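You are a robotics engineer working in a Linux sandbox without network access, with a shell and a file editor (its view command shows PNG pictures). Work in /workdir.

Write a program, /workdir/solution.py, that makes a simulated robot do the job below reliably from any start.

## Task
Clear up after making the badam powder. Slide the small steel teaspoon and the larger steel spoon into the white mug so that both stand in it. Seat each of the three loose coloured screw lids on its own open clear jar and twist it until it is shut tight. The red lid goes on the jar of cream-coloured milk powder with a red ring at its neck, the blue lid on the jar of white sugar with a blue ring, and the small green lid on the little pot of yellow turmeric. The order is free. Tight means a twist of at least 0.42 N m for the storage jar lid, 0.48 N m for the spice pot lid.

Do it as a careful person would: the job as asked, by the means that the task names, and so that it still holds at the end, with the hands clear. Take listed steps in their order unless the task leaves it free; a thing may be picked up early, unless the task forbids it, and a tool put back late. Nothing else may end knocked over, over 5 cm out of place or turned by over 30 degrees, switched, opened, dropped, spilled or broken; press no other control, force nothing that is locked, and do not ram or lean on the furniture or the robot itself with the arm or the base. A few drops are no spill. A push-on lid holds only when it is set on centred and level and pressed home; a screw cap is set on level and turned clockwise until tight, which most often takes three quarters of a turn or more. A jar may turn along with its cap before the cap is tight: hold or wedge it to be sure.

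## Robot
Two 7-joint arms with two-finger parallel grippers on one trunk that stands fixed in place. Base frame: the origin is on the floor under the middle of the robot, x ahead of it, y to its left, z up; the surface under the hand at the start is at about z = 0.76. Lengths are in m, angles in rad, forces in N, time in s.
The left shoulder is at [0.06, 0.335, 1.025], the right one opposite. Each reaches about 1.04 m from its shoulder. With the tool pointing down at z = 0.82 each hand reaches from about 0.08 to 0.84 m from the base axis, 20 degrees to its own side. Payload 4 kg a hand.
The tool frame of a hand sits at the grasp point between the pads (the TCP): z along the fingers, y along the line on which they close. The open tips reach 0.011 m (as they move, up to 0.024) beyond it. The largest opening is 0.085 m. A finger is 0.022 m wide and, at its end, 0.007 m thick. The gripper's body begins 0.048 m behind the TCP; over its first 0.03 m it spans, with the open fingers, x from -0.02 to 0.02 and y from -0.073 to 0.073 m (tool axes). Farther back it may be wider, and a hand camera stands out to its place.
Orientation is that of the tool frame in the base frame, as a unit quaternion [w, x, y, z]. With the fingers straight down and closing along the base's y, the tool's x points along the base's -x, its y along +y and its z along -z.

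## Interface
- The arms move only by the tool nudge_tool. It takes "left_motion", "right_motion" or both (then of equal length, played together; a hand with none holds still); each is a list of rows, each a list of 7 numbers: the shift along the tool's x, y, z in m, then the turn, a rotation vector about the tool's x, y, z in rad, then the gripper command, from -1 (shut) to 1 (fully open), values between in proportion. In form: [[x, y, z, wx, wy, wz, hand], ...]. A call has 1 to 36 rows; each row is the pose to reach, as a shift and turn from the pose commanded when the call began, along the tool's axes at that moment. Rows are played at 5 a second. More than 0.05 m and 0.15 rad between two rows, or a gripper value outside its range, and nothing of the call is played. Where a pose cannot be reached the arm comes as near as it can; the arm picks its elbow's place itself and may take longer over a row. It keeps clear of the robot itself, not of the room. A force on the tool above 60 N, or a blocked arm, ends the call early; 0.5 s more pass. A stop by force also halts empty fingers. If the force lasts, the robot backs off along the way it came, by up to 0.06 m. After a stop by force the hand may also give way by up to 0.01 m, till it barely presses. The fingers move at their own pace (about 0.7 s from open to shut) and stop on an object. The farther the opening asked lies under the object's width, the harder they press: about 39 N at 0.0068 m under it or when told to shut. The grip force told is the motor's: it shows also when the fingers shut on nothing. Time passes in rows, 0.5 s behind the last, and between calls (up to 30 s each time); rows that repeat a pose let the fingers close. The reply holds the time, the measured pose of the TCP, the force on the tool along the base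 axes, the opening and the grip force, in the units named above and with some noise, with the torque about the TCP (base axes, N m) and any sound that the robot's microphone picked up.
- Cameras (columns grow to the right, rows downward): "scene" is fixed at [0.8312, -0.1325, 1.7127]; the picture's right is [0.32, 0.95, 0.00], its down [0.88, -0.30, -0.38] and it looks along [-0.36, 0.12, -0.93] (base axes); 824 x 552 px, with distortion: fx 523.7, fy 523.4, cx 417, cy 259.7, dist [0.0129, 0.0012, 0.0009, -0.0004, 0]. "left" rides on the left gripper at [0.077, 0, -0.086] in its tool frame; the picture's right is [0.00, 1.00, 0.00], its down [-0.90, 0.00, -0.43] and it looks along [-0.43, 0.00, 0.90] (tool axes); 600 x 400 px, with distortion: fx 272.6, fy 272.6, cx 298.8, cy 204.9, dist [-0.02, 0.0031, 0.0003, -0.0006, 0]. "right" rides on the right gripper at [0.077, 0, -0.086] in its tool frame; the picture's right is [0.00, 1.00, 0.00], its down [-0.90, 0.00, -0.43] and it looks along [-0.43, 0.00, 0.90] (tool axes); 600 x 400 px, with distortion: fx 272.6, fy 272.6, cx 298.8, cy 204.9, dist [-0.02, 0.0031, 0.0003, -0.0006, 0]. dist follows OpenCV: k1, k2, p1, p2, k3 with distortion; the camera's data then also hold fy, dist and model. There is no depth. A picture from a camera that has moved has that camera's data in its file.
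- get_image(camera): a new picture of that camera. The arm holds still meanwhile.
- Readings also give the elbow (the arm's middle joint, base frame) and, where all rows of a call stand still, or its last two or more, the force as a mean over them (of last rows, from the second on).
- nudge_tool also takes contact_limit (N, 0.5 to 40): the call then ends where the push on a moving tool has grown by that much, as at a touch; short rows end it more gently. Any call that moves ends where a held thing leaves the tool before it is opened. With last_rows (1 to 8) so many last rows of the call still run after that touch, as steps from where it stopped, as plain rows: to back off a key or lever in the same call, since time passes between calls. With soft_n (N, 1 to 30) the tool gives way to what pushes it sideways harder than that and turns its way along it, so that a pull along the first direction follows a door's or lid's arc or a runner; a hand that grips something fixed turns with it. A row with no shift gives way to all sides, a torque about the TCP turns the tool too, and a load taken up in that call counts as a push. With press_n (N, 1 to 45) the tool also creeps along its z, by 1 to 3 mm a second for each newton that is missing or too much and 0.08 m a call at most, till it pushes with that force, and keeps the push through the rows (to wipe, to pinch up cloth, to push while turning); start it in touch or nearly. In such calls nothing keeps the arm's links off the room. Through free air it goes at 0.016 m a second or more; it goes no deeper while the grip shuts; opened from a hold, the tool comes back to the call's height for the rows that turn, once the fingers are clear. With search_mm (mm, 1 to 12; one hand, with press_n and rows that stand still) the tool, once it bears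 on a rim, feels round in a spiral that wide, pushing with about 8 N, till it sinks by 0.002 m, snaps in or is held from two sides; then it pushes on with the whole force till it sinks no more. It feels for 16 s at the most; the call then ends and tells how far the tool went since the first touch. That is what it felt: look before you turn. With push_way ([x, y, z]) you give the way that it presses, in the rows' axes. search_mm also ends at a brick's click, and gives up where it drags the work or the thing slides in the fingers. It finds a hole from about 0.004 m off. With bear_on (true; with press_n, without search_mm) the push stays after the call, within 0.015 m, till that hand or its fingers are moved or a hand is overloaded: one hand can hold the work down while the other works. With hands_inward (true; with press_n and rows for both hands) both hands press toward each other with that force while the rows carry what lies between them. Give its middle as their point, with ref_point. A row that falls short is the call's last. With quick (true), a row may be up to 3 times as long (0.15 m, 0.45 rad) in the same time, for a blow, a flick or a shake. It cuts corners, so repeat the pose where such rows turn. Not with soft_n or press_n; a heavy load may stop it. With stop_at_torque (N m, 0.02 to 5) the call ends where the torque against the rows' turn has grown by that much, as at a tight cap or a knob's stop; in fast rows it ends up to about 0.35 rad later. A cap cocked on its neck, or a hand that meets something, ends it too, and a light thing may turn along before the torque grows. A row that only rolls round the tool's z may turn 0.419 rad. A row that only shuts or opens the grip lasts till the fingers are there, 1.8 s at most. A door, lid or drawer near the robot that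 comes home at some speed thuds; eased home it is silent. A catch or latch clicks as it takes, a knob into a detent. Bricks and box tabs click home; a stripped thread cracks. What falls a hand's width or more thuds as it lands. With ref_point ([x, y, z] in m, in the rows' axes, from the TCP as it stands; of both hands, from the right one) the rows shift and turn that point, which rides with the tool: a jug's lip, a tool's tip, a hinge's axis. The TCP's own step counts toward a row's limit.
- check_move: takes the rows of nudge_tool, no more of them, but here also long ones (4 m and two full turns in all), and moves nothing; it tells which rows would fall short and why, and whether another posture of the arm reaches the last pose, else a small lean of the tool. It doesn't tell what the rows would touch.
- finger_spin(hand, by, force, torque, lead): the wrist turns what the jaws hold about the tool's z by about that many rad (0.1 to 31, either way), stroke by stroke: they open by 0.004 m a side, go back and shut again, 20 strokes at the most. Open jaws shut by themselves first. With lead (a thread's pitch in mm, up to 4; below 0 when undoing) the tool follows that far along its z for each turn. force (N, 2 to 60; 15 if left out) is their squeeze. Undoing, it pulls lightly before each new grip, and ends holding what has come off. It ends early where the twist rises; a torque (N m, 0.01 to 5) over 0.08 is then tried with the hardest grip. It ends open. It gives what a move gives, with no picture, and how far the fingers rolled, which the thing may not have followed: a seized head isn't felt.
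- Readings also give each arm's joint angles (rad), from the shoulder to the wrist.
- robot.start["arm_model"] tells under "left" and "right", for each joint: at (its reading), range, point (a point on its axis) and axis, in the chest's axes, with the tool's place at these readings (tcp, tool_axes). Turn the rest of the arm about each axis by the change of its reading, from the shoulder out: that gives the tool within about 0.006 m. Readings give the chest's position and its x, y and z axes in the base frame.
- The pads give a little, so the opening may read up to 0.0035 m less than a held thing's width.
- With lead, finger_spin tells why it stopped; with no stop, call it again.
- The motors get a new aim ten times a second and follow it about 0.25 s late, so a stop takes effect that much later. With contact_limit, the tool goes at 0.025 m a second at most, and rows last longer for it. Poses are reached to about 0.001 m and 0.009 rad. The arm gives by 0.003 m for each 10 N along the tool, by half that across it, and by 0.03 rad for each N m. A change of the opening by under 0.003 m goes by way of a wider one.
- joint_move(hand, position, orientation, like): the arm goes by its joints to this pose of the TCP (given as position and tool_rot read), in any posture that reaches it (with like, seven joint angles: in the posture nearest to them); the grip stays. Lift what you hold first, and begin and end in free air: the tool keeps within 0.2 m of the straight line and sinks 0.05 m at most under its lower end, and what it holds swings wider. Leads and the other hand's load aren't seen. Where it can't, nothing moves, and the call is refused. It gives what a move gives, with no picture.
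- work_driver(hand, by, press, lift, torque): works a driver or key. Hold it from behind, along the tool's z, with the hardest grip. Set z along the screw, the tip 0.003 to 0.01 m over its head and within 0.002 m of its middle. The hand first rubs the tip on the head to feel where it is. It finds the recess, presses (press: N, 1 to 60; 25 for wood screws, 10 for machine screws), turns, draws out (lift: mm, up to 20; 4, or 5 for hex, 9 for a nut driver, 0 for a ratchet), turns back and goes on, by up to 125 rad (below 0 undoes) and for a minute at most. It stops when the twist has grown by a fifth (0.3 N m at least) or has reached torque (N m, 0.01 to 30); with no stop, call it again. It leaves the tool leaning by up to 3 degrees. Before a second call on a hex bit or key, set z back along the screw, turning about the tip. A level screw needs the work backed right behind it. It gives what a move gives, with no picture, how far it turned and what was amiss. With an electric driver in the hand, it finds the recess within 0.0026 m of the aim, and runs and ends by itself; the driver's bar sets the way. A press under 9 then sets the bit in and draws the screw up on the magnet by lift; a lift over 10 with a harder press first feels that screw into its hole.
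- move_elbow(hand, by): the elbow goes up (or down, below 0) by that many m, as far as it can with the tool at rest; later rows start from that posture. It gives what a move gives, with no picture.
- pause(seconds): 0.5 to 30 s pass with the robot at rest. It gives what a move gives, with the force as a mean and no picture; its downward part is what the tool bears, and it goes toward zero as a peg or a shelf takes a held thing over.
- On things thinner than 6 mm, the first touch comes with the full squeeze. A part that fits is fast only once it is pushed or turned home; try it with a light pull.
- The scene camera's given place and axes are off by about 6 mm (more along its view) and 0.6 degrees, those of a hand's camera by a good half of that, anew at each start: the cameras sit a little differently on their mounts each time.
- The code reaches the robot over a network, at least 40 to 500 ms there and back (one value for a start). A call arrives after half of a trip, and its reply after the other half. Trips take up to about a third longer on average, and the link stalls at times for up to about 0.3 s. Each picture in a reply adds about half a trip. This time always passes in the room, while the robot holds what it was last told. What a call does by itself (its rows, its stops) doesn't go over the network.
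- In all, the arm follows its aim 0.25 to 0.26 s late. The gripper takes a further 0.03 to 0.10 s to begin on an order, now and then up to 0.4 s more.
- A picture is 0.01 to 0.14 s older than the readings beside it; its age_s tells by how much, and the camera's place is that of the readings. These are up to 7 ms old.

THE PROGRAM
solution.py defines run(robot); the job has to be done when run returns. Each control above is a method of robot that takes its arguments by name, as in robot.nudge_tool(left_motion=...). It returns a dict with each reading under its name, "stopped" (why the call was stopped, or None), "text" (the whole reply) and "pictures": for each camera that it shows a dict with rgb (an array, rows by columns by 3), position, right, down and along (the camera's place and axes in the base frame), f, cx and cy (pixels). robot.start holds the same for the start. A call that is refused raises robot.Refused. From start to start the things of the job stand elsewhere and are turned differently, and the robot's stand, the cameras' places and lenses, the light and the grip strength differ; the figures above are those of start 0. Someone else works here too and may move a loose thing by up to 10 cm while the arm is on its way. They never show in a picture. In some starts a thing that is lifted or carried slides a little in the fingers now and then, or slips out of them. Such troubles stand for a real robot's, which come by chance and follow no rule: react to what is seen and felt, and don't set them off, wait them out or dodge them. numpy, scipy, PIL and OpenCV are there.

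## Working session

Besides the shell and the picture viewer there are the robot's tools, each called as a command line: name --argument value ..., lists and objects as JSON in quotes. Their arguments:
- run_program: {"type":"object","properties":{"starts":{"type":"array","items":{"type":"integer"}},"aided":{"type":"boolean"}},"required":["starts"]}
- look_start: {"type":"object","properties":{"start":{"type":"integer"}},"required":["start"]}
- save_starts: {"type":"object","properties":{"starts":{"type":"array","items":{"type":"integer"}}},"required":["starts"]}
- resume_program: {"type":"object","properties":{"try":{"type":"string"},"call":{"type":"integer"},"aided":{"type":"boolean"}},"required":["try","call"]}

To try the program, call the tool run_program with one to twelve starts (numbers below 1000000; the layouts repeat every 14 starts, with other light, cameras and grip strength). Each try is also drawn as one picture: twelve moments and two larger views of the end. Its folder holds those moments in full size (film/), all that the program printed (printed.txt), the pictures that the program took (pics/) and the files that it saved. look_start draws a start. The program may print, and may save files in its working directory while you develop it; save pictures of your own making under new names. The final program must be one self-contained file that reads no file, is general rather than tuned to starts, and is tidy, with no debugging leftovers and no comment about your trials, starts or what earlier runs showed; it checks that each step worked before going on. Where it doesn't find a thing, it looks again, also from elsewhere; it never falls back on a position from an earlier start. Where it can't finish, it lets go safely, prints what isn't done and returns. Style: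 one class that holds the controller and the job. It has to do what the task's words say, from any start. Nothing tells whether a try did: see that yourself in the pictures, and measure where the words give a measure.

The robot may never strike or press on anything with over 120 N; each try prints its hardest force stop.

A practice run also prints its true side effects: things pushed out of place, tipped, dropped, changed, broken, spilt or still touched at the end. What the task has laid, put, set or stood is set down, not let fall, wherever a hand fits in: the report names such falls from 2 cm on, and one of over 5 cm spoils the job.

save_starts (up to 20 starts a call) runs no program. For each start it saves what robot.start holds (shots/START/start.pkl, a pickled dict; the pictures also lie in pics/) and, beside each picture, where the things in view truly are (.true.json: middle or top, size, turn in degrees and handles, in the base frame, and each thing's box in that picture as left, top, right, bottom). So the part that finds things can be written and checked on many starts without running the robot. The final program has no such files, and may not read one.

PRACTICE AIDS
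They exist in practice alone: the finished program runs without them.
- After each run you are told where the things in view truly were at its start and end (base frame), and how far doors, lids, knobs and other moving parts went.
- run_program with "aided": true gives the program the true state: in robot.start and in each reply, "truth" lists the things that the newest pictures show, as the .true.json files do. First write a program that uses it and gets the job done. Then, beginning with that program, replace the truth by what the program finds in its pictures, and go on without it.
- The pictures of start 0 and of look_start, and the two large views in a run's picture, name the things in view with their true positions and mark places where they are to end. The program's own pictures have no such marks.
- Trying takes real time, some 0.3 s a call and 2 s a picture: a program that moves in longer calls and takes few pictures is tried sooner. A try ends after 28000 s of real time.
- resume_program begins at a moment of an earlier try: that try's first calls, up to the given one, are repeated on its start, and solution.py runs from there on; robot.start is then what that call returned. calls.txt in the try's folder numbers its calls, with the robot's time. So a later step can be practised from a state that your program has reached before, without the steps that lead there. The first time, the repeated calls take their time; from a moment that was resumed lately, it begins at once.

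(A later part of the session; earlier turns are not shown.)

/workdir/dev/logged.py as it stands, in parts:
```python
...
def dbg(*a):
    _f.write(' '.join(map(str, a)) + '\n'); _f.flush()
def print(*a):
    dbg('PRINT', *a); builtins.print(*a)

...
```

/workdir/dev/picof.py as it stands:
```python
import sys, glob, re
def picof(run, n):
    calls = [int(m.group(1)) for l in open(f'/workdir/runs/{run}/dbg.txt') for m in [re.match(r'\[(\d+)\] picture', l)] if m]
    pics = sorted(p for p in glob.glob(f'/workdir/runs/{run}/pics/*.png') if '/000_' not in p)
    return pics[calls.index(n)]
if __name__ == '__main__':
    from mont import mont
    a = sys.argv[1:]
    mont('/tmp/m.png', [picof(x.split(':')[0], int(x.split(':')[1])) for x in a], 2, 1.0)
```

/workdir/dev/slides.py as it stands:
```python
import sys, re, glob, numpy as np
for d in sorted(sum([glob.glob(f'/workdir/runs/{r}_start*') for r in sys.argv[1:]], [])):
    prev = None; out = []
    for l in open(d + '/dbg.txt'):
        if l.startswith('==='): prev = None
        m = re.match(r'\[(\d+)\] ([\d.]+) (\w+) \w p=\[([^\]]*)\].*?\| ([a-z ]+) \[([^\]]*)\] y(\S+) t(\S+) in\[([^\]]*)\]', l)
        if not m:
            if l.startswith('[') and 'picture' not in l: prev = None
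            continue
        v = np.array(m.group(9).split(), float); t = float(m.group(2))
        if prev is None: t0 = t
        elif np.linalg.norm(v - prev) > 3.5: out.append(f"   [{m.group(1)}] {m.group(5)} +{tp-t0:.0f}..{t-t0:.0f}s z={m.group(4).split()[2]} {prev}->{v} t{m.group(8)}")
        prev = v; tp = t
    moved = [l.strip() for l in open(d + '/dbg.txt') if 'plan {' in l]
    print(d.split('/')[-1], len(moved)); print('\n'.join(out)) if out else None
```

View /workdir/runs/026_start120/film.png

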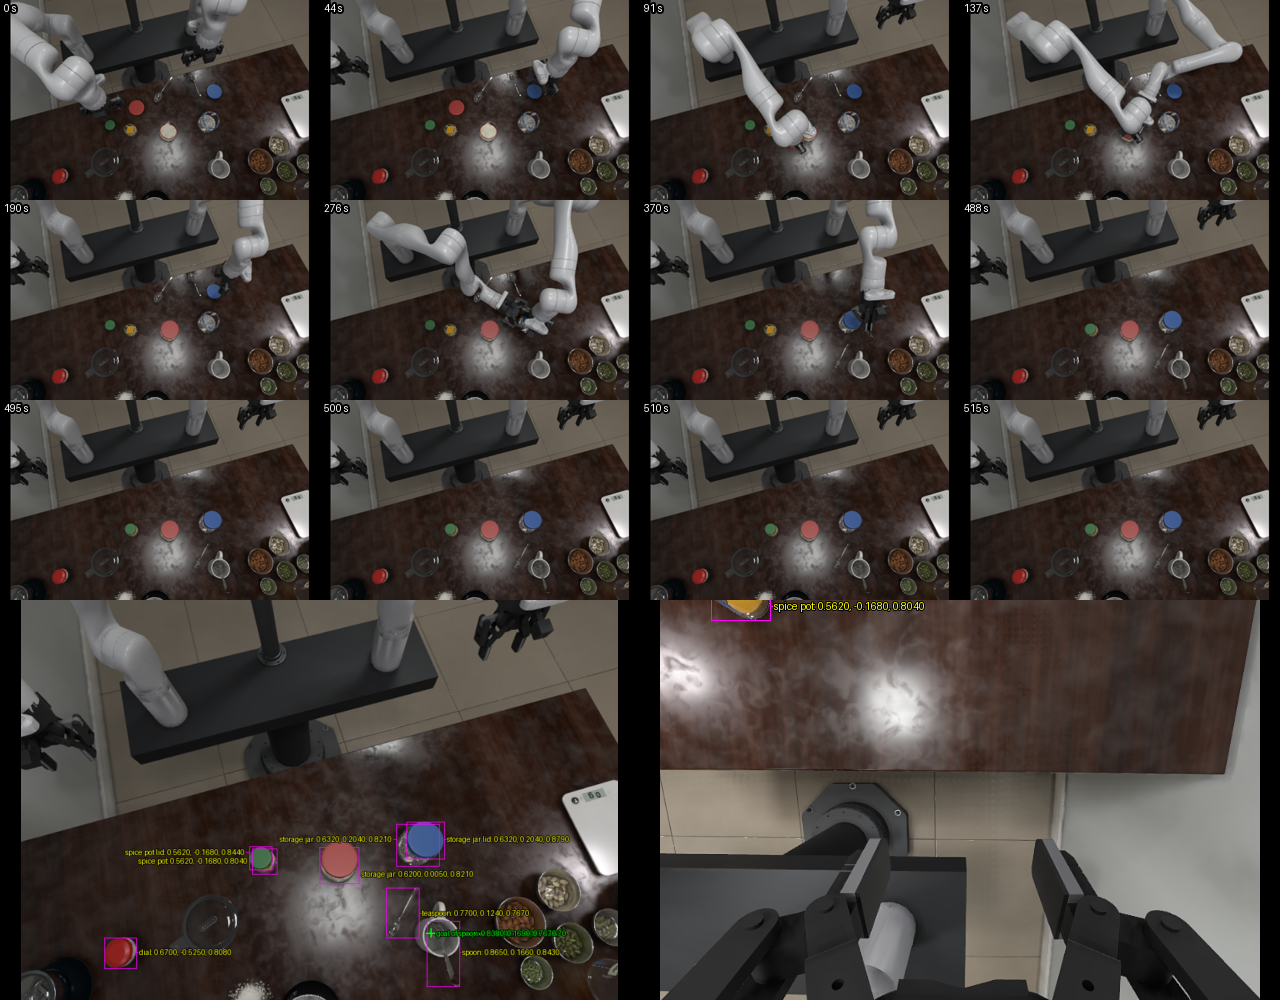

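```bash
cd /workdir/dev && cat > carries.py <<'E'
import sys,re,glob,numpy as np
rows=[]
for d in sorted(sum([glob.glob(f'/workdir/runs/{r}_start*') for r in sys.argv[1:]], [])):
    L=[l for l in open(d+'/dbg.txt') if re.match(r'\[\d+\] [\d.]+ ',l) or l.startswith('===')]
    cur=None; prev=None
    for l in L:
        m=re.match(r'\[(\d+)\] ([\d.]+) (\w+) (\w) p=\[([^\]]*)\] y=(\S+) pi=(\S+).* o=(\S+) g=(\S+) .*?\| ([a-z ]+) \[([^\]]*)\] y(\S+) t(\S+)( in\[([^\]]*)\])?',l)
        if m and m.group(14):
            o=float(m.group(8))
            if not cur:
                cur=dict(run=d.split('/')[-1],n=int(m.group(1)),name=m.group(10),t0=float(prev.group(2)),o0=float(prev.group(8)),g0=float(prev.group(9)),roll=float(prev.group(13)),z0=float(prev.group(5).split()[2]),ev='',inn=m.group(15)); rows.append(cur)
            cur['t1']=float(m.group(2))
            if not cur['ev'] and o<cur['o0']-0.003:
                cur['ev']=('DROP' if o<0.001 or 'left the tool' in l else 'turn')+f" [{m.group(1)}] {m.group(3)} +{float(prev.group(2))-cur['t0']:.0f}..{cur['t1']-cur['t0']:.0f}s z={m.group(5).split()[2]} pi={m.group(7)}"
        else: cur=None
        if m: prev=m
for name in ('teaspoon','spoon','lid'):
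    R=[r for r in rows if r['name'].split()[-1]==name]; print('==',name,len(R),'time',round(sum(r['t1']-r['t0'] for r in R)))
    for r in R:
        if r['ev'] or (name!='lid' and 8<r['roll']<172): print('  ',r['run'],r['n'],f"o={r['o0']} g={r['g0']} roll={r['roll']} z={r['z0']} in[{r['inn']}] dur {r['t1']-r['t0']:.0f}",r['ev'])
    print('   g of clean', np.percentile([r['g0'] for r in R if not r['ev']],[0,10,25,50,75,100]))
E
python3 carries.py 020 021 022 023 025 026; python3 slides.py 022 023 025 026 | grep -B1 '^   ' | grep -v '^--' | head -120
```

```text
== teaspoon 57 time 906
   022_start12 209 o=0.0095 g=18.5 roll=18.0 z=0.7842 in[-50.  -1.  17.] dur 15 turn [214] nudge +10..15s z=0.8828 pi=1.15
   022_start13 118 o=0.0094 g=21.0 roll=0.0 z=0.7842 in[-47.  -0.  17.] dur 7 DROP [120] joint +4..7s z=0.9998 pi=0.16
   022_start13 284 o=0.0088 g=18.7 roll=176.0 z=0.7842 in[-51.  -0.  16.] dur 3 DROP [285] nudge +1..3s z=0.9407 pi=-0.01
   023_start104 153 o=0.0091 g=15.1 roll=18.0 z=0.7844 in[-50.  -1.  17.] dur 16 turn [158] nudge +10..16s z=0.8849 pi=1.28
   023_start106 171 o=0.0093 g=27.0 roll=7.0 z=0.7842 in[-48.  -0.  17.] dur 15 turn [176] nudge +10..15s z=0.8805 pi=1.15
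   023_start110 200 o=0.0093 g=33.5 roll=19.0 z=0.7843 in[-51.   1.  18.] dur 16 turn [200] nudge +0..1s z=0.7981 pi=0.00
   025_start104 164 o=0.0093 g=22.0 roll=17.0 z=0.7843 in[-50.  -1.  18.] dur 3 DROP [165] nudge +1..3s z=0.9018 pi=0.01
   025_start108 186 o=0.0092 g=20.2 roll=17.0 z=0.7841 in[-52.  -1.  17.] dur 21 
   025_start112 143 o=0.0089 g=16.0 roll=15.0 z=0.7848 in[-49.  -0.  15.] dur 2 DROP [144] nudge +1..2s z=0.8569 pi=-0.01
   025_start117 168 o=0.0094 g=33.7 roll=0.0 z=0.7842 in[-51.  -0.  17.] dur 3 DROP [169] nudge +1..3s z=0.9405 pi=0.00
   025_start117 280 o=0.0093 g=22.3 roll=17.0 z=0.7844 in[-51.   0.  18.] dur 6 DROP [282] joint +3..6s z=0.9956 pi=0.43
   026_start120 166 o=0.0094 g=16.4 roll=2.0 z=0.784 in[-49.   0.  17.] dur 7 DROP [168] joint +4..7s z=1.0246 pi=0.78
   026_start124 180 o=0.0091 g=25.9 roll=5.0 z=0.7843 in[-48.  -0.  17.] dur 17 turn [185] nudge +11..17s z=0.8812 pi=1.15
   026_start126 204 o=0.0089 g=28.9 roll=17.0 z=0.7846 in[-47.  -0.  16.] dur 16 turn [204] nudge +0..2s z=0.7967 pi=-0.01
   026_start126 309 o=0.0093 g=33.2 roll=19.0 z=0.7844 in[-48.   2.  19.] dur 6 turn [309] nudge +0..2s z=0.7962 pi=-0.00
   026_start126 352 o=0.0093 g=28.9 roll=5.0 z=0.7843 in[-47.   0.  17.] dur 4 DROP [353] nudge +2..4s z=0.9556 pi=-0.00
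   026_start126 398 o=0.0095 g=30.4 roll=4.0 z=0.784 in[-45.   0.  31.] dur 2 DROP [398] nudge +0..2s z=0.7976 pi=0.00
   026_start126 464 o=0.0092 g=30.6 roll=5.0 z=0.7843 in[-49.  -0.  17.] dur 20 DROP [470] nudge +18..20s z=0.9813 pi=1.27
   g of clean [13.    14.76  17.775 23.5   28.275 42.5  ]
== spoon 54 time 1065
   022_start5 278 o=0.0116 g=29.1 roll=15.0 z=0.7844 in[-51.  -3.  11.] dur 16 turn [278] nudge +0..1s z=0.7976 pi=0.00
   022_start6 232 o=0.0117 g=39.1 roll=1.0 z=0.7842 in[-47.   0.  16.] dur 7 DROP [234] joint +4..7s z=1.0166 pi=0.48
   022_start6 385 o=0.0116 g=42.5 roll=17.0 z=0.7842 in[-55.  -0.  15.] dur 17 turn [387] joint +4..9s z=1.0517 pi=0.80
   023_start101 214 o=0.0111 g=25.3 roll=17.0 z=0.7842 in[-48.   0.  15.] dur 20 turn [216] joint +4..10s z=1.0444 pi=0.80
   023_start103 217 o=0.0114 g=20.4 roll=17.0 z=0.7841 in[-49.   1.  15.] dur 15 
   023_start104 217 o=0.0108 g=14.6 roll=14.0 z=0.7843 in[-46.   0.  15.] dur 17 
   025_start103 196 o=0.0112 g=21.1 roll=26.0 z=0.7844 in[-50.   3.  12.] dur 16 turn [196] nudge +0..1s z=0.7972 pi=0.00
   025_start113 281 o=0.0112 g=25.7 roll=14.0 z=0.7841 in[-45.   1.  15.] dur 69 turn [282] nudge +1..4s z=1.0105 pi=-0.00
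   025_start113 322 o=0.0114 g=24.4 roll=14.0 z=0.7841 in[-51.  -0.  15.] dur 33 turn [331] nudge +27..33s z=0.9091 pi=1.28
   025_start117 299 o=0.0112 g=32.3 roll=17.0 z=0.7843 in[-47.   5.  13.] dur 15 turn [299] nudge +0..1s z=0.7983 pi=0.00
   026_start113 225 o=0.0111 g=25.6 roll=14.0 z=0.7843 in[-47.  -1.  16.] dur 30 turn [227] joint +4..11s z=1.0444 pi=0.80
   026_start126 330 o=0.0118 g=43.3 roll=4.0 z=0.7842 in[-48.  -1.  15.] dur 4 DROP [331] nudge +2..4s z=0.954 pi=0.01
   026_start126 374 o=0.0111 g=27.9 roll=17.0 z=0.7841 in[-48.  -0.  16.] dur 16 turn [375] nudge +2..4s z=1.0094 pi=0.00
   026_start126 418 o=0.0108 g=43.9 roll=13.0 z=0.7843 in[-37.   0.  15.] dur 26 
   026_start126 493 o=0.0108 g=43.8 roll=14.0 z=0.7842 in[-39.  -0.  15.] dur 27 turn [498] joint +11..15s z=1.0098 pi=0.00
   g of clean [13.1  20.31 23.2  27.7  36.   44.1 ]
== lid 162 time 2707
   022_start13 37 o=0.0814 g=31.4 roll=0.0 z=0.7744 in[  7.  24. 156.] dur 3 DROP [37] nudge +0..3s z=0.9226 pi=0.00
   023_start110 246 o=0.05 g=33.3 roll=0.0 z=0.7832 in[  27. -111.  172.] dur 3 DROP [246] nudge +0..3s z=0.9304 pi=0.20
   g of clean [21.1  22.18 25.2  31.5  37.1  44.  ]
022_start1 5
   [211] spoon +10..13s z=1.0212 [-47.   0.  16.]->[-47.   0.  20.] t77
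022_start10 5
   [174] teaspoon +15..20s z=0.8861 [-51.   0.  17.]->[-50.  -1.  12.] t66
   [196] spoon +0..2s z=1.0097 [-46.  -0.  16.]->[-45.   0.  20.] t5
022_start11 5
   [107] blue lid +4..7s z=0.918 [-0.  0.  8.]->[-1.  0.  4.] t13
   [207] spoon +11..17s z=0.9058 [-48.  -0.  19.]->[-47.  -0.  15.] t72
022_start12 6
   [214] teaspoon +8..14s z=0.8828 [-49.  -0.  17.]->[-47.  -0.  11.] t95
022_start13 8
   [120] teaspoon +2..6s z=0.9998 [-47.  -0.  17.]->[-62. -42. 225.] t176
   [161] green lid +1..3s z=0.9304 [ 0.  0. 14.]->[-0. -0. 10.] t0
   [285] teaspoon +0..2s z=0.9407 [-51.  -0.  16.]->[-34.  -6. 173.] t176
   [313] teaspoon +22..27s z=0.8821 [-49.   0.  16.]->[-43.  -0.  17.] t102
022_start6 8
   [106] blue lid +4..6s z=0.9168 [-1. -0.  6.]->[-1. -0. -0.] t13
   [108] blue lid +8..12s z=0.8954 [-1. -0. -0.]->[-1.  0. -6.] t1
   [234] spoon +2..6s z=1.0166 [-47.  -1.  15.]->[-185.   73.  183.] t4
   [387] spoon +2..7s z=1.0517 [-55.  -0.  15.]->[-55.   4.  25.] t98
022_start7 5
   [210] spoon +11..14s z=1.0215 [-48.  -1.  20.]->[-46.   0.  23.] t79
   [211] spoon +14..20s z=0.9071 [-46.   0.  23.]->[-46.  -0.  19.] t75
023_start101 6
   [216] spoon +3..8s z=1.0444 [-48.   0.  15.]->[-50.   4.  18.] t98
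   [219] spoon +12..18s z=0.9108 [-52.   3.  18.]->[-52.   4.  12.] t99
023_start102 5
   [126] blue lid +4..6s z=0.919 [1. 0. 7.]->[1. 0. 3.] t13
   [127] blue lid +6..10s z=0.897 [1. 0. 3.]->[ 1.  0. -3.] t1
   [202] teaspoon +9..15s z=0.8859 [-51.   0.  18.]->[-51.  -1.  14.] t68
   [223] spoon +0..2s z=1.012 [-46.   1.  15.]->[-45.  -0.  20.] t5
   [226] spoon +11..14s z=1.0189 [-45.  -0.  21.]->[-39.  -0.  23.] t80
023_start104 12
   [158] teaspoon +9..14s z=0.8849 [-50.  -0.  18.]->[-51.   3.  20.] t104
023_start107 5
   [180] teaspoon +13..19s z=0.8831 [-50.  -0.  18.]->[-49.   0.  13.] t62
025_start104 6
   [165] teaspoon +0..2s z=0.9018 [-50.  -1.  18.]->[-41. -60. 134.] t178
   [267] teaspoon +0..2s z=1.01 [-57.   0.  16.]->[-55.  -0.  19.] t174
025_start112 9
   [144] teaspoon +0..1s z=0.8569 [-49.  -0.  15.]->[-47. -20.  90.] t176
025_start113 7
   [184] teaspoon +11..17s z=0.8781 [-47.   1.  18.]->[-46.  -0.  13.] t62
   [282] spoon +0..2s z=1.0105 [-45.   1.  15.]->[-44.  -3.  31.] t90
   [303] spoon +57..67s z=0.7888 [-43.  -4.  33.]->[-45.  -4.  14.] t87
   [331] spoon +26..32s z=0.9091 [-52.  -0.  15.]->[-49.  -3.  13.] t97
025_start115 5
   [199] spoon +12..18s z=0.8985 [-47.  -0.  15.]->[-46.   0.   8.] t66
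025_start116 5
   [101] blue lid +0..3s z=0.9192 [-1. -0.  6.]->[-1. -0.  2.] t1
   [194] spoon +2..11s z=1.0445 [-46.   0.  16.]->[-45.  -0.  23.] t53
025_start117 9
   [169] teaspoon +0..2s z=0.9405 [-51.  -0.  17.]->[-45.  -0. 173.] t13
   [282] teaspoon +2..5s z=0.9956 [-51.  -0.  18.]->[-217.   39.  154.] t176
   [326] teaspoon +2..10s z=1.0275 [-61.  -0.  16.]->[-60.  -0.  21.] t127
025_start118 5
   [208] spoon +2..7s z=1.0446 [-48.  -2.  16.]->[-47.  -0.  20.] t50
025_start119 5
   [195] spoon +11..14s z=1.0218 [-50.   0.  22.]->[-44.  -0.  24.] t81
026_start113 7
   [227] spoon +2..10s z=1.0444 [-47.  -1.  15.]->[-47.  -4.  29.] t97
   [231] spoon +18..28s z=0.7884 [-47.  -3.  29.]->[-47.  -3.  15.] t87
026_start120 5
   [168] teaspoon +2..6s z=1.0246 [-49.  -0.  17.]->[-108.   60.  256.] t18
   [187] spoon +0..2s z=1.0103 [-46.   1.  16.]->[-47.   1.  20.] t5
   [190] spoon +12..14s z=1.0202 [-46.  -0.  23.]->[-44.  -1.  26.] t83
026_start121 11
   [135] teaspoon +13..19s z=0.8804 [-48.  -0.  18.]->[-47.  -0.  11.] t59
   [168] spoon +13..18s z=0.8987 [-48.   1.  15.]->[-47.   0.  11.] t61
026_start122 5
   [185] teaspoon +14..20s z=0.8829 [-48.  -0.  18.]->[-47.  -0.  13.] t68
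   [210] spoon +2..11s z=1.0444 [-47.  -1.  16.]->[-45.   0.  23.] t53
026_start126 16
   [243] green lid +2..6s z=0.8871 [-0.  0. 16.]->[-0.  0.  9.] t20
   [310] teaspoon +0..3s z=0.94 [-48.   2.  19.]->[-88.  21. 173.] t5
   [311] teaspoon +3..4s z=1.009 [-88.  21. 173.]->[-88.  23. 242.] t5
   [331] spoon +0..2s z=0.954 [-48.  -1.  15.]->[-38.  -3. 185.] t0
   [353] teaspoon +0..2s z=0.9556 [-47.   0.  17.]->[-94. -37. 188.] t1
   [375] spoon +0..2s z=1.0094 [-48.  -0.  16.]->[-31.   2.  55.] t96
   [378] spoon +5..15s z=0.7925 [-31.   2.  56.]->[-48.   4.  17.] t90
   [470] teaspoon +16..18s z=0.9813 [-49.  -0.  17.]->[-150.  -16.   35.] t117
   [498] spoon +9..14s z=1.0098 [-39.   0.  16.]->[-39.  -4.  17.] t88
   [500] spoon +15..25s z=0.786 [-38.  -3.  18.]->[-39.  -4.  12.] t88
```

```bash
cd /workdir/dev && grep -B1 "spot mug 0.13" ../runs/026_start127/dbg.txt | grep "picture [lr]"; grep -B1 "spot mug 0.13" ../runs/026_start126/dbg.txt | grep "picture [lr]"; python3 - <<'E'
import re,cv2,numpy as np
from picof import picof
T=[]
for run in ('026_start127','026_start126','026_start122'):
    txt=open(f'/workdir/runs/{run}/dbg.txt').read()
    for n in re.findall(r'\[(\d+)\] picture (?:left|right)\n +spot mug 0.13',txt)[:2]:
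        T.append(cv2.resize(cv2.imread(picof(run,int(n)))[40:400,170:430],None,fx=2,fy=2,interpolation=cv2.INTER_CUBIC))
cv2.imwrite('/tmp/m.png',np.uint8(255*(np.vstack([np.hstack(T[:3]),np.hstack(T[3:6])])/255)**0.7))
E
grep -i -A12 '"teaspoon"' ../shots/0/pics/000_scene.true.json | tr -d ' \n' | cut -c1-600
```

```text
[187] picture left
[214] picture left
[421] picture left
[468] picture left
[496] picture left
[568] picture left
{"time_s":0.0,"things":[{"name":"teaspoon","centre":[0.587,-0.018,0.767],"size":[0.14,0.029,0.014],"yaw":-85.0,"tilt":0,"foot_top_z":[0.76,0.774],"handles":[[0.585,0.001,0.767]],"box":[397,297,465,330]},{"name":"mug","top":[0.878,0.071,0.767],"size":[0.051,0.051],"yaw":170.0},{"name":"spoon","centre":[0.484,0.117,0.769],"size":[0.189,0.039,0.018],"yaw":-168.0,"tilt":0,"foot_top_z":[0.76,0.778],"handles":[[0.51,0.123,0.768]],"box":[451,205,508,284]},{"name":"storagejar","centre":[0.67,0.0,0.821],"size":[0.09,0.09,0.123],"yaw":-90.0,"tilt":0,"foot_top_z":[0.76,0.883],"box":[431,314,487,377]},{"n
```

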